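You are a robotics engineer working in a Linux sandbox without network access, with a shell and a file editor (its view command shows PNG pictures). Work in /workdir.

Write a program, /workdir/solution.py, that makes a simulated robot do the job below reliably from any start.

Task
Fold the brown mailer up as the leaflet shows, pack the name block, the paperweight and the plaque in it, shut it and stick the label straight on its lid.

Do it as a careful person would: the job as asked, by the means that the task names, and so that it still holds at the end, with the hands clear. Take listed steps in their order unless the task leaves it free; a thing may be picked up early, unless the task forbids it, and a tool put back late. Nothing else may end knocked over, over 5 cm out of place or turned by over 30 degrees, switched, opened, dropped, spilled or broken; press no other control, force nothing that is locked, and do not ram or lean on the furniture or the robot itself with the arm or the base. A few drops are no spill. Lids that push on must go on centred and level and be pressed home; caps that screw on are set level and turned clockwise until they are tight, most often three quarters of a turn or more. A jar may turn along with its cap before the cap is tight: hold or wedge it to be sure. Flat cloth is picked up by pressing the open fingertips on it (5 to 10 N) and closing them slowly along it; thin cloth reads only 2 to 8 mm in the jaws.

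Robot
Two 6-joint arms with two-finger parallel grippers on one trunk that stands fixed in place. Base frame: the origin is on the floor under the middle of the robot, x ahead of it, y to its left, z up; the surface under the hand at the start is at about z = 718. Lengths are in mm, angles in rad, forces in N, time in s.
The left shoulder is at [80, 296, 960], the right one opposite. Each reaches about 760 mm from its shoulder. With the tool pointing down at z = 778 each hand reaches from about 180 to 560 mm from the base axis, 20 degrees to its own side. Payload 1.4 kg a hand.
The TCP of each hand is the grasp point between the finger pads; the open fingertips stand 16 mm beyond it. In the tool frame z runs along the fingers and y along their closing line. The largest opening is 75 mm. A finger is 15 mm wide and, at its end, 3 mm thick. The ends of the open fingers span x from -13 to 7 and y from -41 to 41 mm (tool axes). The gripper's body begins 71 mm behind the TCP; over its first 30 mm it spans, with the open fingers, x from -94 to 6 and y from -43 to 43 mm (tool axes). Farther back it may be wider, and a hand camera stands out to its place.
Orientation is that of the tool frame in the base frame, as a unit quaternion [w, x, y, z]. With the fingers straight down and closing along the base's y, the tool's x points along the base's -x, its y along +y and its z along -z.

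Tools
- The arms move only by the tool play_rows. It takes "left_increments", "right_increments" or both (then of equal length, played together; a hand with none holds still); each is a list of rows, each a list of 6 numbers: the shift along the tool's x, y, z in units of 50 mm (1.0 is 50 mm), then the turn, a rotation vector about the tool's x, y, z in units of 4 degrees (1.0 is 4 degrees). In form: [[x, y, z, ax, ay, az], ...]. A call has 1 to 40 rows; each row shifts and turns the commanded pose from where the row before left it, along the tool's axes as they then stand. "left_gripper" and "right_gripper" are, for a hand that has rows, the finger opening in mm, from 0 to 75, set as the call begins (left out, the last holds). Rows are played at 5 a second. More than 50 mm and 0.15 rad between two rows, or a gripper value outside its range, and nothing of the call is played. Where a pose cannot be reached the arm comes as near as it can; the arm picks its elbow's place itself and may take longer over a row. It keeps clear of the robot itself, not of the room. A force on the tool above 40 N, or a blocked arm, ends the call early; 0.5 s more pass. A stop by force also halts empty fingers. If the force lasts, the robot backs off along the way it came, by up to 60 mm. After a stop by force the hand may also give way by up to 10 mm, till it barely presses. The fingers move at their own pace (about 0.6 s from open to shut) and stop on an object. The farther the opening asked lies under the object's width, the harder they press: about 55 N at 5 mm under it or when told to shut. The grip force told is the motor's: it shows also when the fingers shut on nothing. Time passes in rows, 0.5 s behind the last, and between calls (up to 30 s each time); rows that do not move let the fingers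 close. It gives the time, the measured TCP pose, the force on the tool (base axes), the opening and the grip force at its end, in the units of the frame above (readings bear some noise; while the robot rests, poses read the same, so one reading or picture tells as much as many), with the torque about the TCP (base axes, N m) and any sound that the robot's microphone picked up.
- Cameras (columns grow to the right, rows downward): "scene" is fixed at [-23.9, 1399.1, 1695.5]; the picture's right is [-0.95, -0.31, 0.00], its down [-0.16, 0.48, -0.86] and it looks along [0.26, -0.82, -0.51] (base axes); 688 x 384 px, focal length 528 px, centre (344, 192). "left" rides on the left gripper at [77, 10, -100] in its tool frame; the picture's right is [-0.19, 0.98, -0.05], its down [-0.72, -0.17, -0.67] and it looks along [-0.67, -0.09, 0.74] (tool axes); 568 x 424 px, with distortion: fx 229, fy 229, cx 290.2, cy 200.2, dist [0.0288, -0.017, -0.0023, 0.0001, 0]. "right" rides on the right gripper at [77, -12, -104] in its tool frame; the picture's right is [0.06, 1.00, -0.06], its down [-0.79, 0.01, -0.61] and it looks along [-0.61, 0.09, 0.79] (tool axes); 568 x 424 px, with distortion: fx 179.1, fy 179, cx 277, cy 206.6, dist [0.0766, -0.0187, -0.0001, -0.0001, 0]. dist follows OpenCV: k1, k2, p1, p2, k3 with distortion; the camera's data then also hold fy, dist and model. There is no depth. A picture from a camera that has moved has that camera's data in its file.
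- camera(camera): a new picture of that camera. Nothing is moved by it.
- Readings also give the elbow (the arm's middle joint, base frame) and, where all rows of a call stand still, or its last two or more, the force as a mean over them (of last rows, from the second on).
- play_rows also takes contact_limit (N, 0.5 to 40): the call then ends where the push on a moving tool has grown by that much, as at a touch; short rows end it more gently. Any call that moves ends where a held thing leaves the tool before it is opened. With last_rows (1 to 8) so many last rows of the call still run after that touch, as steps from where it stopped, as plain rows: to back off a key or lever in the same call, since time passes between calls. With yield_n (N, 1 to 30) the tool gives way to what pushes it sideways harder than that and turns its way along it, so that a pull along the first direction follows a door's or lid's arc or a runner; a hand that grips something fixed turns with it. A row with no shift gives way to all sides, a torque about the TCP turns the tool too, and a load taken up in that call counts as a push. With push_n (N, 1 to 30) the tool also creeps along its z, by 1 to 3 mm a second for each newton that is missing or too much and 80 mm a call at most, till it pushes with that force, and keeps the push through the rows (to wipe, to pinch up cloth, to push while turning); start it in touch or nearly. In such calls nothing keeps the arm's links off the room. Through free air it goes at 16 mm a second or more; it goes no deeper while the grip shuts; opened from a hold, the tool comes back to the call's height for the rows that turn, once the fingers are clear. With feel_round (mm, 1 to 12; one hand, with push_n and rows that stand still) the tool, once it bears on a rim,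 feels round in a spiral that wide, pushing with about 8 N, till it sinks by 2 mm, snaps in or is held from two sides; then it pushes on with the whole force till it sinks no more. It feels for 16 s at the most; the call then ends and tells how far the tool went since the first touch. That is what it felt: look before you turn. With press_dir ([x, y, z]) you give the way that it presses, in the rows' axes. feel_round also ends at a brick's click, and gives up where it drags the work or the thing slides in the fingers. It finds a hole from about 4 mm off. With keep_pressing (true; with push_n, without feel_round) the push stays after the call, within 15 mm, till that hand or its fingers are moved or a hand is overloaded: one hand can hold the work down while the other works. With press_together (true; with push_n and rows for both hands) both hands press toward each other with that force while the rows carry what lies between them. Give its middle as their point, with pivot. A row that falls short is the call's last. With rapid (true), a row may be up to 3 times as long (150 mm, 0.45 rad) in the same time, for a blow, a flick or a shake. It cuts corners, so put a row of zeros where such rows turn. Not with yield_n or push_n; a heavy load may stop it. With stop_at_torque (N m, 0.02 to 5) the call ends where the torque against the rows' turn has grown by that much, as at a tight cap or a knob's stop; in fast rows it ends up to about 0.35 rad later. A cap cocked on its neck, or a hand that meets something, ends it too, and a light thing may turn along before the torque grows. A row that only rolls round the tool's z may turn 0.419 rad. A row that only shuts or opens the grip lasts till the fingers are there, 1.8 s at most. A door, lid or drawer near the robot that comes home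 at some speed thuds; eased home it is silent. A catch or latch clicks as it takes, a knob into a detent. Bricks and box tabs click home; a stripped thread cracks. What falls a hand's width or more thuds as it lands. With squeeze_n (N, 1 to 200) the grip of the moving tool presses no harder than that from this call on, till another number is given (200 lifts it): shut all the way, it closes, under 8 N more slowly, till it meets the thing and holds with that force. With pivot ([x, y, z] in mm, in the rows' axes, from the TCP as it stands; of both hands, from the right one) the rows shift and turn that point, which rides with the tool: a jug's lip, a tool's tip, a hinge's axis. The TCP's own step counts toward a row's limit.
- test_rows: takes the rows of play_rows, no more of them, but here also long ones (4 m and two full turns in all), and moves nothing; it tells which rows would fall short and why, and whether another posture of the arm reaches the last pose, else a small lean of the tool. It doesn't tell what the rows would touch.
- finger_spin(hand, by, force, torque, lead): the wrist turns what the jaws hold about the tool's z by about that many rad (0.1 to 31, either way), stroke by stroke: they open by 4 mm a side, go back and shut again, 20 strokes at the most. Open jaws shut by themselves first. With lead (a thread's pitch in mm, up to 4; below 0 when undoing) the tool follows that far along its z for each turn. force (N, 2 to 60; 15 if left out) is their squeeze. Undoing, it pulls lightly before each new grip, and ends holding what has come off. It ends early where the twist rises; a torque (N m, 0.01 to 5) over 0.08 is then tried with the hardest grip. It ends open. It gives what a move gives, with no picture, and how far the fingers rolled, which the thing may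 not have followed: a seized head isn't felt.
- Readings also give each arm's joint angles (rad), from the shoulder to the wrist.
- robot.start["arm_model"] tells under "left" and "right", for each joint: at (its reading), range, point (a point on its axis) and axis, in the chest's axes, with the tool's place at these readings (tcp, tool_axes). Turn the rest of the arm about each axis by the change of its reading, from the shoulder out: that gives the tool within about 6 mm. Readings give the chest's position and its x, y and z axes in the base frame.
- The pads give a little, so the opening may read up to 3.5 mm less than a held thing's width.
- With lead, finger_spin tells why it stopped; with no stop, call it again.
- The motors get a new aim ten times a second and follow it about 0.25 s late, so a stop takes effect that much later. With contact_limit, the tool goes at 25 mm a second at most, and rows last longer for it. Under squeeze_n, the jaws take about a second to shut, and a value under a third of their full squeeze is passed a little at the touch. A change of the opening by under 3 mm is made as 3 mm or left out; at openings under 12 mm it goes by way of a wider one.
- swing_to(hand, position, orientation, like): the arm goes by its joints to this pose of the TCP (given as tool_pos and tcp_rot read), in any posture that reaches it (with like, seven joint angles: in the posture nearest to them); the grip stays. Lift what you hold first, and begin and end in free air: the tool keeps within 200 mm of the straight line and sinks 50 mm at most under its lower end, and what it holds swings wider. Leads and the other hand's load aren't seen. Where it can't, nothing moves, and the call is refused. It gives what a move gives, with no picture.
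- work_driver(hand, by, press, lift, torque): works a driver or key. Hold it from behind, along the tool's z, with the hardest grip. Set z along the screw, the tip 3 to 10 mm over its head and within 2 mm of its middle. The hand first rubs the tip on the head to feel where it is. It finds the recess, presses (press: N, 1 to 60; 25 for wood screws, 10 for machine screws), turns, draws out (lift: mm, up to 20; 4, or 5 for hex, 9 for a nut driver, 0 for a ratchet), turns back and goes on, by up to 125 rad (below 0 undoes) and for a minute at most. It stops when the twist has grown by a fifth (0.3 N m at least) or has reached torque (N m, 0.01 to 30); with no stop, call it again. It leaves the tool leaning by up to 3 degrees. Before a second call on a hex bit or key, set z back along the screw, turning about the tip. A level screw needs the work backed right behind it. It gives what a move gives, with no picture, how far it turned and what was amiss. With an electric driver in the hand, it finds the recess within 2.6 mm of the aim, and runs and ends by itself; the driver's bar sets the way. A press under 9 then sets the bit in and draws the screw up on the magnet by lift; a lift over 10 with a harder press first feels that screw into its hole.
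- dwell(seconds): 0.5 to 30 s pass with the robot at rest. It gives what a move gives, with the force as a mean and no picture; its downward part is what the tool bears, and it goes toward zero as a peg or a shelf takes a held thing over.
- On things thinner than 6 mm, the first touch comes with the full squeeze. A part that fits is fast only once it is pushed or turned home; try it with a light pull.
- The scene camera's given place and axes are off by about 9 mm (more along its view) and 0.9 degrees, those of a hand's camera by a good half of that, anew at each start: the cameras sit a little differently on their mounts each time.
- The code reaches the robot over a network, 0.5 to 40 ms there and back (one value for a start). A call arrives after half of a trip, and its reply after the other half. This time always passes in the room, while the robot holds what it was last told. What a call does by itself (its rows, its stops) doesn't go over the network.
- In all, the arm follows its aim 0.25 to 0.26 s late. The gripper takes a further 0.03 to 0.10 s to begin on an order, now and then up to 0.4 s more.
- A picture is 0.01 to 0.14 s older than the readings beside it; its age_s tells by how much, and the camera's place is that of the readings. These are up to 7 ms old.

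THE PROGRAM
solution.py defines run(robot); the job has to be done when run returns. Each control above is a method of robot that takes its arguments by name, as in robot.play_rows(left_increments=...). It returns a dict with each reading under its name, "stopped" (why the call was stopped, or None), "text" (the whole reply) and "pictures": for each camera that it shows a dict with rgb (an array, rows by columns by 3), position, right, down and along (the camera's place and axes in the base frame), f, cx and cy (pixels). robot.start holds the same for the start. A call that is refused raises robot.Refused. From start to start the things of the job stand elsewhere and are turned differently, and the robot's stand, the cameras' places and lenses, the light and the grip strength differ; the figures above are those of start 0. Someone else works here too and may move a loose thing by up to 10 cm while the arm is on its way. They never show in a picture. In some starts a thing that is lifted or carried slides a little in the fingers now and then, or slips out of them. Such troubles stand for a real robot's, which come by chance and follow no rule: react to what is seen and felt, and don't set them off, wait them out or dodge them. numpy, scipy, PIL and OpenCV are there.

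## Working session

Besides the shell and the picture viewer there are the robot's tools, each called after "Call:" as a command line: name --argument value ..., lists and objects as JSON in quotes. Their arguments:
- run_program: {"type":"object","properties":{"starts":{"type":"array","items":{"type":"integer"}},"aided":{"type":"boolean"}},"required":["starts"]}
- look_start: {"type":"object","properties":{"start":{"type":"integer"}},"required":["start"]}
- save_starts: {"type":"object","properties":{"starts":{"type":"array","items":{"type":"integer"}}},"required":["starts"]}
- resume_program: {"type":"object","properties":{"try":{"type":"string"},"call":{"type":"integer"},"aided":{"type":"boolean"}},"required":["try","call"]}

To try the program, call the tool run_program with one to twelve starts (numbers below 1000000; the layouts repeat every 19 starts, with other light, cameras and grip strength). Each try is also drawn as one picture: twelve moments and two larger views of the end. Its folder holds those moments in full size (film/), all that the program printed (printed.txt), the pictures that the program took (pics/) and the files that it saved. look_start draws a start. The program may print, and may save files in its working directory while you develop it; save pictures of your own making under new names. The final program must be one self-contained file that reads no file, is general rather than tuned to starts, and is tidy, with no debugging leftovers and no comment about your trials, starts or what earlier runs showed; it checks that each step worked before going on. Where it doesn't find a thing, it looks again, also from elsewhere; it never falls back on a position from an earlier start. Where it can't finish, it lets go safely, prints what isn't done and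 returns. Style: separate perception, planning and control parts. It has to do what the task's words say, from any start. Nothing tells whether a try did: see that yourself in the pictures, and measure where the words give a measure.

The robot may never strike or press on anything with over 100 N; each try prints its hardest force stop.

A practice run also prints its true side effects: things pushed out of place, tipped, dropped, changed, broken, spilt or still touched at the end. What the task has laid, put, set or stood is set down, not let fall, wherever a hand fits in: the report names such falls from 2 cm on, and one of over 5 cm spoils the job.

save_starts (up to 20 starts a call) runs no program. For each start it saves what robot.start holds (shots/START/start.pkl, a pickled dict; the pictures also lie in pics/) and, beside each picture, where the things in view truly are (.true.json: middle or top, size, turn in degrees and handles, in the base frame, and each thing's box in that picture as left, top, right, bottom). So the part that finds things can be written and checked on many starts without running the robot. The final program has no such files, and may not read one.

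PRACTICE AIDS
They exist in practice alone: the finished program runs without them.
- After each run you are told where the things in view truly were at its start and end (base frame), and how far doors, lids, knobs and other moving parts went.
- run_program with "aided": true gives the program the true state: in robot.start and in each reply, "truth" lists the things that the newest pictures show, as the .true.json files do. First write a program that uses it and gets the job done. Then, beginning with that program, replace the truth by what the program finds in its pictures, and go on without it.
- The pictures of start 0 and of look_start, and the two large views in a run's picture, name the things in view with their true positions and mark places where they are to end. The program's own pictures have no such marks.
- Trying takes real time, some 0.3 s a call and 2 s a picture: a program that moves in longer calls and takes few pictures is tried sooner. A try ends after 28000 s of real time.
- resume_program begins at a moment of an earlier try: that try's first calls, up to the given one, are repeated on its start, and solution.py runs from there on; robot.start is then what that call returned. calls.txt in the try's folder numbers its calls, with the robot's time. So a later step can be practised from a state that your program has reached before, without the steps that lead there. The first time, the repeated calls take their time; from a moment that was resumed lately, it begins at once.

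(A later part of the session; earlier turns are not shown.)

```bash
cd /workdir && ls && wc -l dev/*.py && cat dev/base.py dev/model.py
```

```text
crop.py
dev
mont.py
pics
runs
shots
show_true.py
solution.py
src
start0
v
  118 dev/acts.py
   93 dev/base.py
  121 dev/ctl.py
  115 dev/est.py
   73 dev/kin.py
   24 dev/maps.py
  114 dev/model.py
   17 dev/search.py
   31 dev/shape.py
  706 total
import numpy as np, cv2
from scipy.spatial.transform import Rotation as Rot
np.set_printoptions(precision=1,suppress=True,linewidth=200)
HANDS=('left','right')
def unit(v):
    v=np.asarray(v,float); return v/np.linalg.norm(v)
def frame(R=None,p=None):
    T=np.eye(4)
    if R is not None: T[:3,:3]=R
    if p is not None: T[:3,3]=p
    return T
def rot(v): return cv2.Rodrigues(np.asarray(v,float))[0]
def rotvec(R): return Rot.from_matrix(R).as_rotvec()
def inv(T): return frame(T[:3,:3].T,-T[:3,:3].T@T[:3,3])
def apply(T,p): return np.asarray(p,float)@T[:3,:3].T+T[:3,3]
def axes_zx(z,x):
    z=unit(z); x=np.asarray(x,float); x=unit(x-z*(x@z)); return np.column_stack([x,np.cross(z,x),z])
def read_pose(r,h):
    q=r[h+'_tcp_rot']; return frame(Rot.from_quat([q[1],q[2],q[3],q[0]]).as_matrix(),r[h+'_tool_pos'])
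def blend(A,B,s):
    return frame(A[:3,:3]@rot(s*rotvec(A[:3,:3].T@B[:3,:3])),A[:3,3]+s*(B[:3,3]-A[:3,3]))
def cam_pose(p): return frame(Rot.from_matrix(np.column_stack([p['right'],p['down'],p['along']])).as_matrix(),p['position'])
J=[0,1,3,4,5,6]
class Kin:
    def __init__(s,start,h):
        m=start['arm_model'][h]; c=np.array(start['chest position'])
        s.at=np.array(m['at'])[J]; s.rng=np.array(m['range'])[J]; s.pt=np.array(m['point'])[J]+c
        s.ax=np.array([unit(m['axis'][j]) for j in J])
        s.T0=frame(Rot.from_matrix(np.array(m['tool_axes']).T).as_matrix(),m['tcp']+c)
    def chain(s,q):
        R=np.eye(3); t=np.zeros(3); P=[];A=[]
        for i in range(6):
            P.append(R@s.pt[i]+t); A.append(R@s.ax[i])
            R=R@rot(s.ax[i]*(q[i]-s.at[i])); t=P[-1]-R@s.pt[i]
        return frame(R,t)@s.T0,np.array(P),np.array(A)
    def fk(s,q): return s.chain(q)[0]
    def ik(s,T,q=None,n=40):
        q=s.at.copy() if q is None else np.array(q)
        for _ in range(n):
            F,P,A=s.chain(q)
            e=np.r_[T[:3,3]-F[:3,3],200*rotvec(T[:3,:3]@F[:3,:3].T)]
            if e@e<0.01: break
            Jm=np.vstack([np.cross(A,F[:3,3]-P).T,200*A.T])
            d=np.linalg.solve(Jm.T@Jm+100*np.eye(6),Jm.T@e)
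            q=np.clip(q+d*min(1,0.5/np.abs(d).max()),s.rng[:,0],s.rng[:,1])
        return q,np.linalg.norm(e)
class Bot:
    def __init__(s,robot):
        s.robot=robot; s.r=robot.start
        s.cmd={h:read_pose(s.r,h) for h in HANDS}
    def pose(s,h): return read_pose(s.r,h)
    def go(s,left=None,right=None,step=25,turn=0.12,lg=None,rg=None,**kw):
        goals={h:(g if isinstance(g,list) else [g]) for h,g in zip(HANDS,(left,right)) if g is not None}
        n=max(len(g) for g in goals.values())
        path={h:[] for h in goals}; at={h:s.cmd[h] for h in goals}
        for i in range(n):
            to={h:g[min(i,len(g)-1)] for h,g in goals.items()}
            k=1
            for h in goals:
                D=inv(at[h])@to[h]
                k=max(k,int(np.ceil(np.linalg.norm(D[:3,3])/step)),int(np.ceil(np.linalg.norm(rotvec(D[:3,:3]))/turn)))
            for h in goals: path[h]+=[blend(at[h],to[h],(j+1)/k) for j in range(k)]
            at=to
        N=len(next(iter(path.values())))
        for a in range(0,N,40):
            args=dict(kw)
            for h in goals:
                rows=[]
                for T in path[h][a:a+40]:
                    D=inv(s.cmd[h])@T; s.cmd[h]=T
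                    rows.append([float(x) for x in np.r_[D[:3,3]/50,np.degrees(rotvec(D[:3,:3]))/4]])
                args[h+'_increments']=rows
            if lg is not None: args['left_gripper']=lg
            if rg is not None: args['right_gripper']=rg
            s.r=s.robot.play_rows(**args)
            if s.r['stopped']:
                print('STOP',s.r['stopped'])
                for h in goals: s.cmd[h]=s.pose(h)
                break
        return s.r
class View:
    def __init__(s,p,T=None):
        s.rgb=np.asarray(p['rgb']); s.T=cam_pose(p) if T is None else T
        s.K=np.array([[p['f'],0,p['cx']],[0,p.get('fy',p['f']),p['cy']],[0,0,1.]]); s.dist=np.array(p.get('dist',[0]*5),float)
    def project(s,P,T=None):
        c=apply(inv(s.T if T is None else T),P); z=np.maximum(c[...,2],1e-3); x=c[...,0]/z; y=c[...,1]/z
        r2=x*x+y*y; k1,k2,p1,p2,k3=s.dist; ok=(r2<4)
        r2=np.minimum(r2,4); g=1+r2*(k1+r2*(k2+r2*k3))
        u=s.K[0,0]*(x*g+2*p1*x*y+p2*(r2+2*x*x))+s.K[0,2]; v=s.K[1,1]*(y*g+p1*(r2+2*y*y)+2*p2*x*y)+s.K[1,2]
        return np.where(ok[...,None],np.stack([u,v],-1),-1e3)
    def sample(s,P,img=None):
        uv=s.project(P).astype(np.float32)
        return cv2.remap(s.rgb if img is None else img,uv[...,0],uv[...,1],cv2.INTER_CUBIC)
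from base import *
from scipy.special import ndtr
HALF=1.5
def mirror(P): return [(-x,y) for x,y in P[::-1]]
def both(P): return list(P)+mirror(P)
def make_panels():
    # name: (parent, point on crease, outward direction, outline counter-clockwise)
    P={'floor':(None,None,None,both([(88,-53.5),(88,53.5)])),
       'front':('floor',(0,-53.5),(0,-1),both([(4,-97),(8,-99.5),(10.5,-103.5),(11,-107.5),(85,-107.5),(85,-53.5)])),
       'back':('floor',(0,53.5),(0,1),both([(85,53.5),(85,108.5),(77,108.5)])),
       'lid':('back',(0,108.5),(0,1),both([(77,108.5),(77,204),(77,212),(72.5,212)])),
       'tuck':('lid',(0,212),(0,1),both([(72.5,212),(71.7,240),(69,249.7),(62.2,257),(52,260.5)]))}
    ear=[(85,56.5),(130,56.5),(133.5,59.5),(133.5,90.6),(109,104),(85,106)]
    side={'fear':('front',(85,-80),[(x,-y) for x,y in ear[::-1]]),
          'bear':('back',(85,80),ear),
          'wing':('lid',(77,160),[(77,110),(84,112),(96,119.3),(108,130.7),(122.3,154.5),(122.3,189),(77,205)]),
          'outer':('floor',(88,0),[(88,-54.5),(143,-54.5),(143,-50.5),(143,50.5),(143,54.5),(88,54.5)]),
          'top':('outer',(143,0),[(143,-50.5),(150,-50.5),(150,50.5),(143,50.5)]),
          'inner':('top',(150,0),[(150,-50.5),(202,-47.5),(202,-36),(204.5,-34),(204.5,-20),(202,-18),(202,18),(204.5,20),(204.5,34),(202,36),(202,47.5),(150,50.5)])}
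    for n,(par,c,o) in side.items():
        for s,k in (('R',1),('L',-1)):
            P[n+s]=(par+s if par in side else par,(k*c[0],c[1]),(k,0),o if k>0 else mirror(o))
    return P
PAN=make_panels(); NAMES=list(PAN)
SLOTS=[[(k*x,m*y) for x,y in [(78.5,16),(78.5,38),(83.5,38),(83.5,16)]][::k*m] for k in (1,-1) for m in (1,-1)]
def panel_frames(M,ang):
    F={}
    for n,(par,c,d,o) in PAN.items():
        if par is None: F[n]=M; continue
        a=ang.get(n,0)
        if a==0: F[n]=F[par]; continue
        R=rot(np.array([d[1],-d[0],0])*np.radians(a)); c=np.r_[c,0]
        F[n]=F[par]@frame(R,c-R@c)
    return F
def masks():
    out={}
    for n,v in PAN.items():
        m=np.zeros((800,880),np.uint8); cv2.fillPoly(m,[np.round((np.array(v[3])+[220,120])*2).astype(np.int32)],1); out[n]=m>0
    return out
MASK=masks()
def inside(n,p):
    i=np.clip(np.round((p[...,:2]+[220,120])*2),0,[879,799]).astype(int); return MASK[n][i[...,1],i[...,0]]
def edge_samples(step=5):
    E=[]
    for k,n in enumerate(NAMES):
        for o in [PAN[n][3]]+(SLOTS if n=='floor' else []):
            o=np.array(o,float)
            for a,b in zip(o,np.roll(o,-1,0)):
                L=np.linalg.norm(b-a)
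                if L<7: continue
                t=(b-a)/L; nrm=np.array([t[1],-t[0]]); m=max(1,int((L-5)/step))
                for s in (np.arange(m)-(m-1)/2)*step+L/2:
                    p=a+t*s
                    crease=any(inside(q,p+nrm*1.0) for q in NAMES if q!=n)
                    near=any(inside(q,p+nrm*d) for q in NAMES for d in (4,7))
                    E.append([k,p[0],p[1],nrm[0],nrm[1],crease,near])
    return np.array(E)
EDGES=edge_samples()
def measure(view,uv,nr,w,reach,sigma=1.0,half=4):
    """offset (px along nr) of the best edge, and its strength"""
    s=np.arange(-reach-half,reach+half+0.01,0.5); H=4*half+1
    g=(uv[:,None]+nr[:,None]*(s[None,:,None]+w[:,None,None]/2)).astype(np.float32)
    prof=cv2.remap(view.rgb,g[...,0],g[...,1],cv2.INTER_LINEAR).astype(np.float32)
    t=np.stack([-nr[:,1],nr[:,0]],-1)[:,None].astype(np.float32)
    for d in (-1,1): prof+=cv2.remap(view.rgb,(g+d*t)[...,0],(g+d*t)[...,1],cv2.INTER_LINEAR)
    prof/=3
    x=np.linspace(-half,half,H)[None]+w[:,None]/2
    face=ndtr(-x/sigma); out=ndtr((x-w[:,None])/sigma)
    B=np.stack([face+0.4*(1-face-out),out],-1)
    W=np.lib.stride_tricks.sliding_window_view(prof,H,1) # N,O,3,H
    coef=np.einsum('nkh,noch->nock',np.linalg.pinv(B),W)
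    res=((W-np.einsum('nhk,nock->noch',B,coef))**2).mean((2,3))
    var=W.var(3).mean(2)
    a=np.maximum(coef[...,0],0)+8; b=np.maximum(coef[...,1],0)+8
    ca=np.log(a[...,0]/a[...,2]); cb=np.log(b[...,0]/b[...,2])
    ok=(ca-cb>0.12)&(a[...,0]>60)&(b.mean(-1)>0.5*a.mean(-1))&(cb<0.4)&(cb>-0.4)
    sc=np.where(ok,(var+2)/(res+2+0.02*var),0)
    i=sc.argmax(1); N=np.arange(len(i)); j=np.clip(i,1,sc.shape[1]-2)
    q=(res+2)/(var+2); l,c,r=q[N,j-1],q[N,j],q[N,j+1]
    off=-reach+0.5*(j+np.clip(0.5*(l-r)/np.maximum(l-2*c+r,1e-9),-1,1))
    return off,np.where(i==j,sc[N,i],0)
def fit_flat(view,M,reaches=(20,12,6,3,3)):
    E=EDGES[(EDGES[:,5]==0)&(EDGES[:,6]==0)]
    P=apply(M,np.c_[E[:,1:3],np.full(len(E),HALF)]); Nn=np.c_[E[:,3:5],np.zeros(len(E))]@M[:3,:3].T; Z=M[:3,2]
    h,wd=view.rgb.shape[:2]
    for reach in reaches:
        uv=view.project(P); vis=(uv[:,0]>6)&(uv[:,0]<wd-7)&(uv[:,1]>6)&(uv[:,1]<h-7)
        if vis.sum()<30: return None
        p=P[vis];n=Nn[vis];uv=uv[vis]
        t=view.project(p+np.cross(Z,n))-uv; t/=np.linalg.norm(t,axis=1)[:,None]; nr=np.c_[t[:,1],-t[:,0]]
        sc=((view.project(p+n)-uv)*nr).sum(1); nr*=np.sign(sc)[:,None]
        w=np.maximum(((view.project(p-2*HALF*Z)-uv)*nr).sum(1),0)
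        off,q=measure(view,uv,nr,w,reach); g=q>3
        if g.sum()<25: return None
        tgt=uv+nr*off[:,None]
        for it in range(8):
            def f(x): return ((view.project(p[g],view.T@frame(rot(x[3:]/200),x[:3]))-tgt[g])*nr[g]).sum(1)
            r=f(np.zeros(6)); Jm=np.stack([(f(np.eye(6)[k]*.1)-r)/.1 for k in range(6)],1)
            c=max(0.5,reach*0.5*0.75**it); wt=1/(1+(r/c)**2)**2
            A=Jm.T@(wt[:,None]*Jm); x=-np.linalg.solve(A+0.01*np.eye(6),Jm.T@(wt*r))
            view.T=view.T@frame(rot(x[3:]/200),x[:3])
    return dict(n=int((abs(r)<1).sum()),vis=int(vis.sum()),rms=float(np.sqrt(np.mean(r[abs(r)<1]**2))),A=A,p=p[g],tgt=tgt[g],nr=nr[g],r=r,idx=np.where(vis)[0][g],mm=-r/abs(sc[g]),w=w[g])
def find_tip(view,gap,side):
    """view.T in the tool frame; returns the tip's pixel"""
    Y,Z=np.meshgrid(np.arange(-22,22,.25)+side*(gap/2+1),np.arange(-12,36,.25))
    P=np.dstack([0*Y+5,Y,Z]); g=cv2.GaussianBlur(view.sample(P).astype(np.float32).mean(-1),(0,0),1)
    dark=np.percentile(g[:40],5); back=cv2.morphologyEx(cv2.GaussianBlur(g,(0,0),3),cv2.MORPH_CLOSE,np.ones((1,101)))
    if np.percentile(back[60:],10)<dark+45: return None
    n,lab=cv2.connectedComponents((g<(dark+back)/2).astype(np.uint8))
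    if not lab[20].any(): return None
    m=lab==np.bincount(lab[20][lab[20]>0]).argmax(); rows=np.where(m.sum(1)>=3)[0]; k=rows.max()
    if k>len(g)-8 or not 8<m[k-12].sum()<36: return None
    ks=np.arange(k-20,k-3); c=[Y[0][m[i]].mean() for i in ks]
    return view.project(np.array([5,np.polyval(np.polyfit(ks,c,1),k),Z[k,0]]))
```

```bash
cd /workdir && cat dev/ctl.py dev/acts.py
```

```text
import pickle,os
from kin import *
SHORT={'front wall':'front','back wall':'back','lid':'lid','tuck flap':'tuck'}
for a,b in (('left','L'),('right','R')):
    for u,w in {'front ear':'fear','back ear':'bear','lid wing':'wing','outer wall':'outer','wall top':'top','inner wall':'inner'}.items(): SHORT[a+' '+u]=w+b
END=np.array([1,0,16.]); GIVE=1/np.array([290,280,225,13.2,13.2,13.2])
DRAG=np.array([.002,.002,.002,.009,.009,.009])
def hand(p,z,x,at=END):
    R=axes_zx(z,x); return frame(R,np.asarray(p,float)-R@np.asarray(at,float))
class Ctl:
    def __init__(s,robot):
        s.robot=robot; s.r=robot.start; s.e=Est(robot.start); s.n=0; s.truth={}; s.pics=[]
        s.cmd={h:read_pose(s.r,h) for h in HANDS}; s.note(s.r); s.want={h:None for h in HANDS}
    def __getstate__(s): return {k:v for k,v in s.__dict__.items() if k not in('robot','pics')}
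    @staticmethod
    def load(robot,path):
        s=pickle.load(open('/workdir/runs/'+path+'.pkl','rb')); s.robot=robot; s.pics=[]; return s
    def mark(s,name): pickle.dump(s,open(name+'.pkl','wb')); print('MARK',name,s.n)
    def note(s,r):
        if 'truth' in r: s.truth={SHORT.get(t['name'][13:],t['name']):t for t in r['truth']}
    def call(s,name,**kw):
        s.n+=1; r=getattr(s.robot,name)(**kw); s.note(r)
        if 'clock' in r: s.r=r
        for l in r['text'].split('\n'):
            if not l.startswith(('clock','left_','right_','chest','taken','left joints','right joints')): print('   >',s.n,l[:230])
        return r
    def q(s,h): return np.array(s.r[h+'_joint angles'])[J]
    def pose(s,h): return s.e.tool(h,s.r)
    def aim(s,h):
        T=read_pose(s.r,h); U=s.pose(h); C=s.cmd[h]
        return frame(U[:3,:3]@T[:3,:3].T@C[:3,:3],C[:3,3]+U[:3,3]-T[:3,3])
    def shot(s,h):
        p=s.call('camera',camera=h)['pictures'][h]
        os.makedirs('obs',exist_ok=True); pickle.dump((h,s.r,p,s.e,s.truth),open('obs/%03d_%s.pkl'%(s.n,h),'wb'))
        return p
    def look(s,h,**kw): return s.e.see_box(h,s.r,s.shot(h),**kw)
    def go(s,left=None,right=None,step=25,turn=0.12,lg=None,rg=None,hold=0,**kw):
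        if not hasattr(s,'goal'): s.goal={h:(s.pose(h),np.zeros(3)) for h in HANDS}
        goals={h:[k if isinstance(k,tuple) else (k,np.zeros(3)) for k in (g if isinstance(g,list) else [g])] for h,g in zip(HANDS,(left,right)) if g is not None}
        for h,g in zip(HANDS,(lg,rg)):
            if g is not None and h not in goals: goals[h]=[s.goal[h]]
        n=max(len(g) for g in goals.values())
        path={h:[] for h in goals}; load={h:[] for h in goals}; at=dict(s.goal)
        for i in range(n+hold):
            to={h:g[min(i,len(g)-1)] for h,g in goals.items()}; k=1
            for h in goals:
                D=inv(at[h][0])@to[h][0]
                k=max(k,int(np.ceil(np.linalg.norm(D[:3,3])/step)),int(np.ceil(np.linalg.norm(rotvec(D[:3,:3]))/turn+np.linalg.norm(to[h][1]-at[h][1])/8)))
            for h in goals:
                path[h]+=[blend(at[h][0],to[h][0],(j+1)/k) for j in range(k)]
                load[h]+=[at[h][1]+(to[h][1]-at[h][1])*(j+1)/k for j in range(k)]
            at=to
        s.goal.update(at)
        gp={h:s.r[h+'_finger_gap'] if g is None else g for h,g in zip(HANDS,(lg,rg))}
        N=len(next(iter(path.values()))); PP={h:path.get(h) or [s.pose(h)]*N for h in HANDS}
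        d=[hands_gap(a,gp['left'],b,gp['right']) for a,b in zip(PP['left'],PP['right'])]
        if min(d)<10: print('   HANDS near',round(min(d)),np.argmin(d),N)
        for h in goals:
            q=s.q(h); worst=0
            for i,T in enumerate(path[h]):
                path[h][i],q,err=s.e.to_reading(h,T,q)
                if err>worst: worst,qw=err,q
                q0,drag=s.__dict__.setdefault('drag',{}).get(h,(q,0*q)); drag=np.clip(drag+1.5*(q-q0),-DRAG,DRAG); s.drag[h]=(q,drag)
                U,P,A=s.e.kin[h].chain(q); dq=GIVE*(np.cross(A,apply(U,END)-P)@load[h][i]/1000)+drag
                path[h][i]=path[h][i]@inv(U)@s.e.kin[h].fk(q+dq)
            if worst>2: print('   UNREACHABLE',h,round(worst,1),np.round(qw,2).tolist())
        N=len(next(iter(path.values())))
        for a in range(0,N,40):
            args=dict(kw)
            for h in goals:
                rows=[]
                for T in path[h][a:a+40]:
                    D=inv(s.cmd[h])@T; s.cmd[h]=T
                    rows.append([float(x) for x in np.r_[D[:3,3]/50,np.degrees(rotvec(D[:3,:3]))/4]])
                args[h+'_increments']=rows
            if lg is not None: args['left_gripper']=lg
            if rg is not None: args['right_gripper']=rg
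            r=s.call('play_rows',**args)
            if r['stopped'] or 'short' in r['text']:
                for h in goals: s.cmd[h]=read_pose(r,h); s.goal[h]=(s.pose(h),np.zeros(3))
                s.fails=getattr(s,'fails',0)+1
                if s.fails>3: raise RuntimeError('stopped')
                return False
        return True
    def true_box(s):
        m=s.truth['brown mailer']; return frame(rot([0,0,m['yaw']*DEG]),m['centre'])
    def say(s,tag,hs=HANDS,M=None):
        M=s.e.box() if M is None else M; I=inv(M); o=f'{s.n} {tag}:'
        for h in ([hs] if isinstance(hs,str) else hs):
            p=apply(I@s.pose(h),END); o+=f" {h[0]}{p} d{apply(I@s.goal[h][0],END)-p} F{(I[:3,:3]@s.r[h+'_ft_force']).round(0)} g{s.r[h+'_finger_gap']:.0f}"
        m=s.truth.get('brown mailer')
        if m: o+=f" box{apply(I,m['centre']).round(0)} {m['yaw']:.0f} t{m['tilt']}"
        last=s.__dict__.setdefault('said',{})
        for k in NAMES:
            v=s.truth.get(k,{}).get('now')
            if v is not None and abs(v-last.get(k,0))>=1.5: o+=f' {k}={v:.0f}'; last[k]=v
        print(' '.join(o.replace('. ',' ').replace('.]',']').split()).replace('[ ','[').replace(' ]',']'))
DOWN=axes_zx([0,0,-1],[-1,0,0])
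def calibrate_aided(c):
    st=c.robot.start; m=c.truth['brown mailer']; e=c.e
    e.forget(BOX,m['centre']+[0,0,m['yaw']],[.5,.5,.3,.01,.01,.3])
    for h in HANDS: print(e.see_tips(h,st,st['pictures'][h]),e.see_box(h,st,st['pictures'][h]))
    M=e.box(); ctr=M[:3,3]
    for dx,dy,dz,tx,ty,rz in [(0,130,130,0,0,.6),(60,140,90,-.5,-.2,-.5),(40,110,100,-.3,-.6,.2),(-20,150,70,-.6,.1,0),(100,120,70,-.2,-.2,-.9)]:
        g={h:frame(rot([k*tx,ty,0])@rot([0,0,k*rz])@DOWN,ctr+[dx,k*dy,dz]) for h,k in zip(HANDS,(1,-1))}
        c.go(**g,hold=1); print([c.look(h) for h in HANDS])
def about(p,axis,deg):
    R=rot(unit(axis)*deg*DEG); return frame(R,np.asarray(p)-R@p)

def sync(c,show=False):
    """aided: take the mailer's state from the truth"""
    m=c.truth.get('brown mailer')
    if m: c.e.x[44:46]=m['centre'][:2]; c.e.x[49]=m['yaw']
    for i,n in enumerate(HINGES):
        if n in c.truth: c.e.x[ANG.start+i]=c.truth[n]['now']
    return c.e.box()
def lean(az,a):
    """tool z when the wrist leans by a toward azimuth az"""
    return [-np.sin(a*DEG)*np.cos(az*DEG),-np.sin(a*DEG)*np.sin(az*DEG),-np.cos(a*DEG)]
def dirn(az): return np.array([np.cos(az*DEG),np.sin(az*DEG),0])
def up(T,z): return frame(p=[0,0,z])@T
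from ctl import *
import io,contextlib
Z=np.array([0,0,1.])
def quiet(f,*a):
    with contextlib.redirect_stdout(io.StringIO()): return f(*a)
def other(h): return 'left' if h=='right' else 'right'
def G(h,g): return {h[0]+'g':g}
class Crease:
    """frame at a crease: u outward, z up"""
    def __init__(s,M,name,shift,roll,gap=28):
        _,c,d,_=PAN[name]; u=np.r_[d,0.]; t=np.cross(Z,u); o=np.r_[c,0.]; o=o+abs(t)*(shift-abs(t)@o)
        s.H=M@frame(np.column_stack([u,t,Z]),o); s.roll=roll; s.gap=gap
    def key(s,f,r,a,push=0,lift=0,dz=0,du=0,down=0):
        e=np.array([np.cos(f*DEG),0,np.sin(f*DEG)]); n=np.array([-e[2],0,e[0]])
        T=hand(r*e-1.5*n+[du,0,dz],lean(0,a),[0,s.roll,0],s.at())
        return s.H@T,s.H[:3,:3]@(lift*n-push*e-down*Z)
    def at(s): return [1,s.roll*(s.gap/2 if s.gap else -2.5),16]
    def where(s,c,h):
        p=apply(inv(s.H)@c.pose(h),s.at()); return 'f%.0f r%.1f z%.1f'%(np.degrees(np.arctan2(p[2]+1.5,p[0])),np.hypot(p[0],p[2]),p[2])
def pin_keys(M,p,z,x,f=22):
    K=lambda h:M@hand([p[0],p[1],h],z,x)
    return [K(40),K(6),K(1.3),(K(1.3),-f*Z)]
def now(c,n): return c.truth[n]['now'] if n in c.truth else np.nan
def duo(c,h,keys,pin,share=.5,**kw):
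    """the pinning hand takes up a share of the sideways force"""
    return c.go(**{h:keys,other(h):[(pin[0],pin[1]-share*k[1]*[1,1,0]) for k in keys]},**kw)
def flick(c,h,C,name,R,f1,pre,load,pin,a=7,late=None):
    """friction lift of a flat edge"""
    down=2+pre*.35
    duo(c,h,[C.key(0,R,a,dz=20,du=10),C.key(0,R,a,dz=7,du=9),C.key(0,R,a,dz=1.5,du=8),C.key(0,R,a,du=7,down=2.5),C.key(0,R,a,pre*.5,down=4),C.key(0,R,a,pre,down=down)],pin,**G(h,C.gap),hold=1); w0=C.where(c,h)
    F0=C.H[:3,:3].T@c.r[h+'_ft_force']
    duo(c,h,[C.key(f,R,a,np.interp(f,[3,12],[pre,late or pre]),load*min(1,f/15)) for f in np.r_[0,1,2.5,np.linspace(0,f1,9)[1:]]],pin); w1=C.where(c,h); f=now(c,name)
    F1=C.H[:3,:3].T@c.r[h+'_ft_force']
    duo(c,h,[C.key(f1,R+4,a),C.key(0,R+8,a,dz=R*np.sin(f1*DEG))],pin)
    print(name,w0,F0.round(0),'|',w1,F1.round(0),'lift',f,'rest',now(c,name)); return now(c,name)
def world(c,skip=()):
    M=c.e.box(); B=BODY+[block(M,[-900,-900,-100],[900,900,-1.5])]+panel_blocks(M,c.e.angles(),skip)
    for t in c.__dict__.setdefault('things',{}).values(): B.append(t)
    return B
def transit(c,h,key,gap=None):
    T=key[0] if isinstance(key,tuple) else key; o=other(h); B=world(c); g0=c.r[h+'_finger_gap']; g=g0 if gap is None else gap
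    ob=balls(o,inverse(o,c.pose(o))[0],c.r[o+'_finger_gap'])
    def room(Q):
        b=balls(h,Q,g); return np.minimum(clearance(*b,B),apart(b,ob)-10)
    q1,m=inverse(h,T)
    if m<0: print('   transit: out of reach',h,m,q1.round(2).tolist())
    path=route(h,inverse(h,c.goal[h][0])[0],q1,room)
    if path is None: raise RuntimeError('no route')
    s=np.r_[0,np.cumsum(np.linalg.norm(np.diff(path,axis=0)*SPAN,axis=1))]; u=np.linspace(0,s[-1],int(s[-1]/20)+2)[1:]
    Q=np.stack([np.interp(u,s,np.array(path)[:,i]) for i in range(6)],1)
    c.go(**{h:list(forward(h,Q)[0])},**G(h,g),step=45,turn=.11)
def boxpose(M,x,y,yaw): return frame(rot([0,0,yaw*DEG]),[x,y,M[2,3]])
def carry(c,h,N,x=30,roll=1,lift=12):
    M=sync(c); f=now(c,'front'); F=panel_frames(np.eye(4),{'front':f})['front']
    K=lambda r:F@hand([x,-53.5-r,0],[0,1,0],[roll,0,0])
    transit(c,h,M@K(70),30); c.go(**{h:M@K(28)}); c.go(**G(h,0),hold=4); c.say('grip',h)
    c.go(**{h:[up(M,lift)@K(28)]+[up(blend(M,N,s),lift)@K(28) for s in np.linspace(0,1,12)]+[N@K(28)]}); c.say('set',h)
    c.go(**G(h,30),hold=3); c.go(**{h:N@K(80)}); sync(c); c.say('off',h)
def park(c,h): transit(c,h,frame(DOWN,[300,300*SIDE[h],900]))
def ori(az,le,ro,k=1):
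    if k<0: az,ro=180-az,180-ro
    return rot(le*DEG*dirn(az+90))@axes_zx([0,0,-1],dirn(ro))
def at(p,R,e=END): return frame(R,np.asarray(p,float)-R@np.asarray(e,float))
def pin2(c,h,M,x=25,y=0,f=10,gap=50,le=35):
    k=-SIDE[h]; K=lambda z:M@at([k*x,y,z],ori(0,le,0,k))
    transit(c,h,K(25),gap); c.go(**{h:[K(6),K(1.3),(K(1.3),-f*Z)]}); return [K(1.3),K(25)]
def ear(c,h,name,f1=143,hold=8):
    M=sync(c); ang=c.e.angles(); k=-SIDE[h]; s=-1 if name[0]=='f' else 1
    R=ori(-10,48,-125,k) if s<0 else ori(-30,50,-133,k)
    def K(f,r=36,off=5,load=0):
        F=panel_frames(np.eye(4),{**ang,name:f})[name]; y=s*np.interp(f,[45,90,140],[80,69,62])
        return M@at(apply(F,[k*(85+r),y,-off]),R),load*(M@F)[:3,2]
    transit(c,h,K(0,40,16),0)
    for fs in ([0,15,30,45,60,75,90],[105,120,130,f1]):
        c.go(**{h:[K(f,load=min(2.5,f/15)) for f in fs]}); c.say('f%d'%fs[-1],h)
    c.call('dwell',seconds=hold)
    c.go(**{h:[K(f) for f in range(130,50,-15)]}); c.say('off',h)
def unpin(c,h):
    T=c.goal[h][0]; c.go(**{h:[T,up(T,5),up(T,70)]})
def hold_ears(c,h,M):
    k=-SIDE[h]; L=lambda z,y=-1,le=28:M@at([85*k,y,z],ori(-90,le,-90))
    f0=c.e.angles()['back']
    if f0<79:
        A=lambda f:M@about([0,53.5,0],[1,0,0],f-90)@inv(M)@L(12,17,40)
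        transit(c,h,A(f0)@frame(p=[0,0,-50]),20); c.go(**{h:A(f0)}); c.go(**G(h,0),hold=4,squeeze_n=20)
        c.go(**{h:[(A(f),-4*Z) for f in np.linspace(f0,93,6)]+[(A(95),-8*Z)]},hold=1); c.say('back',h)
        c.go(**{h:A(93)}); c.go(**G(h,20),hold=2)
    else: transit(c,h,L(62),30)
def both_ears(c,h,M):
    k=-SIDE[h]; L=lambda z:M@at([85*k,5,z],ori(-90,35,-90)); F=-13*Z
    c.go(**{h:L(17)}); c.go(**G(h,0),hold=6,squeeze_n=22)
    c.go(**{h:[(L(16),F*.4),(L(14),F*.7),(L(12),F),(L(10),F),(L(8),F),(L(8),F),(L(8),F*.5)]},hold=1); c.say('held',h)
    c.go(**G(h,0),hold=1,squeeze_n=200)
    return c.goal[h]
def hold_wall(c,h,M):
    k=-SIDE[h]; L=lambda z:M@at([84.5*k,0,z],ori(-90,30,-90))
    transit(c,h,L(68),36); c.go(**{h:L(25)}); c.go(**G(h,0),hold=4,squeeze_n=25); c.go(**{h:(L(25),-7*Z)}); return c.goal[h]
def let_go(c,h,gap=30):
    T=c.goal[h][0]; c.go(**{h:T}); c.go(**G(h,gap),hold=3); c.go(**{h:up(T,65)})
def raise_side(c,h,M,pin):
    k=-SIDE[h]; S='R' if k>0 else 'L'
    C=Crease(M,'outer'+S,-27,-k,40); transit(c,h,C.key(0,116.5,12,dz=25,du=7),40)
    flick(c,h,C,'outer'+S,116.5,45,10,1.5,pin,12,5)
    assert now(c,'outer'+S)>4
    C=Crease(M,'outer'+S,-27,-k,0)
    c.go(**{h:[C.key(0,132,40,dz=60),C.key(0,132,50,dz=15),C.key(0,127,50,dz=6),C.key(0,110,50,1,dz=6),C.key(10,100,50,1)]},**G(h,0)); c.say('under',h)
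    c.go(**{h:[C.key(f,100,np.interp(f,[40,80],[50,30]),lift=1.5) for f in (20,35,50,65)]}); c.say('up',h)
def roll_side(c,h,M):
    k=-SIDE[h]
    K=lambda x,z,g,F,az=-90,le=28:(M@at([k*x,-3,z],ori(az,le,-90,k),[1,k*(g/2+1.5),16]),M[:3,:3]@[k*F[0],0,F[1]])
    c.go(**{h:K(100,98,0,(-1.5,0),-55,32)},squeeze_n=200)
    c.go(**{h:[K(76,98,50,(-2,0),-70,30),K(58,88,50,(-2,-2)),K(50,72,50,(-2,-3)),K(48,59,50,(0,-4)),K(50,42,50,(0,-4))]},**G(h,50)); c.say('c',h)
    for x,z,g,F in [(55.5,33,38,(0,-4)),(64,22,27,(0,-4)),(74,15,16,(0,-3)),(80,13,6,(0,-3))]:
        c.go(**{h:K(x,z,g,F)},**G(h,g),hold=1); c.say('r%d'%x,h)
    c.go(**{h:K(69,15,30,(0,0))},**G(h,30),hold=3); c.say('open',h)
    c.go(**{h:K(69,70,30,(0,0))}); c.go(**{h:K(79,66,0,(0,0))},**G(h,0),hold=2)
    c.go(**{h:[K(79,57,0,(0,-f)) for f in (0,8,16)]},hold=2); c.say('home',h)
    c.go(**{h:[K(79,57,0,(0,0)),K(79,75,0,(0,0))]}); c.say('off',h)
```

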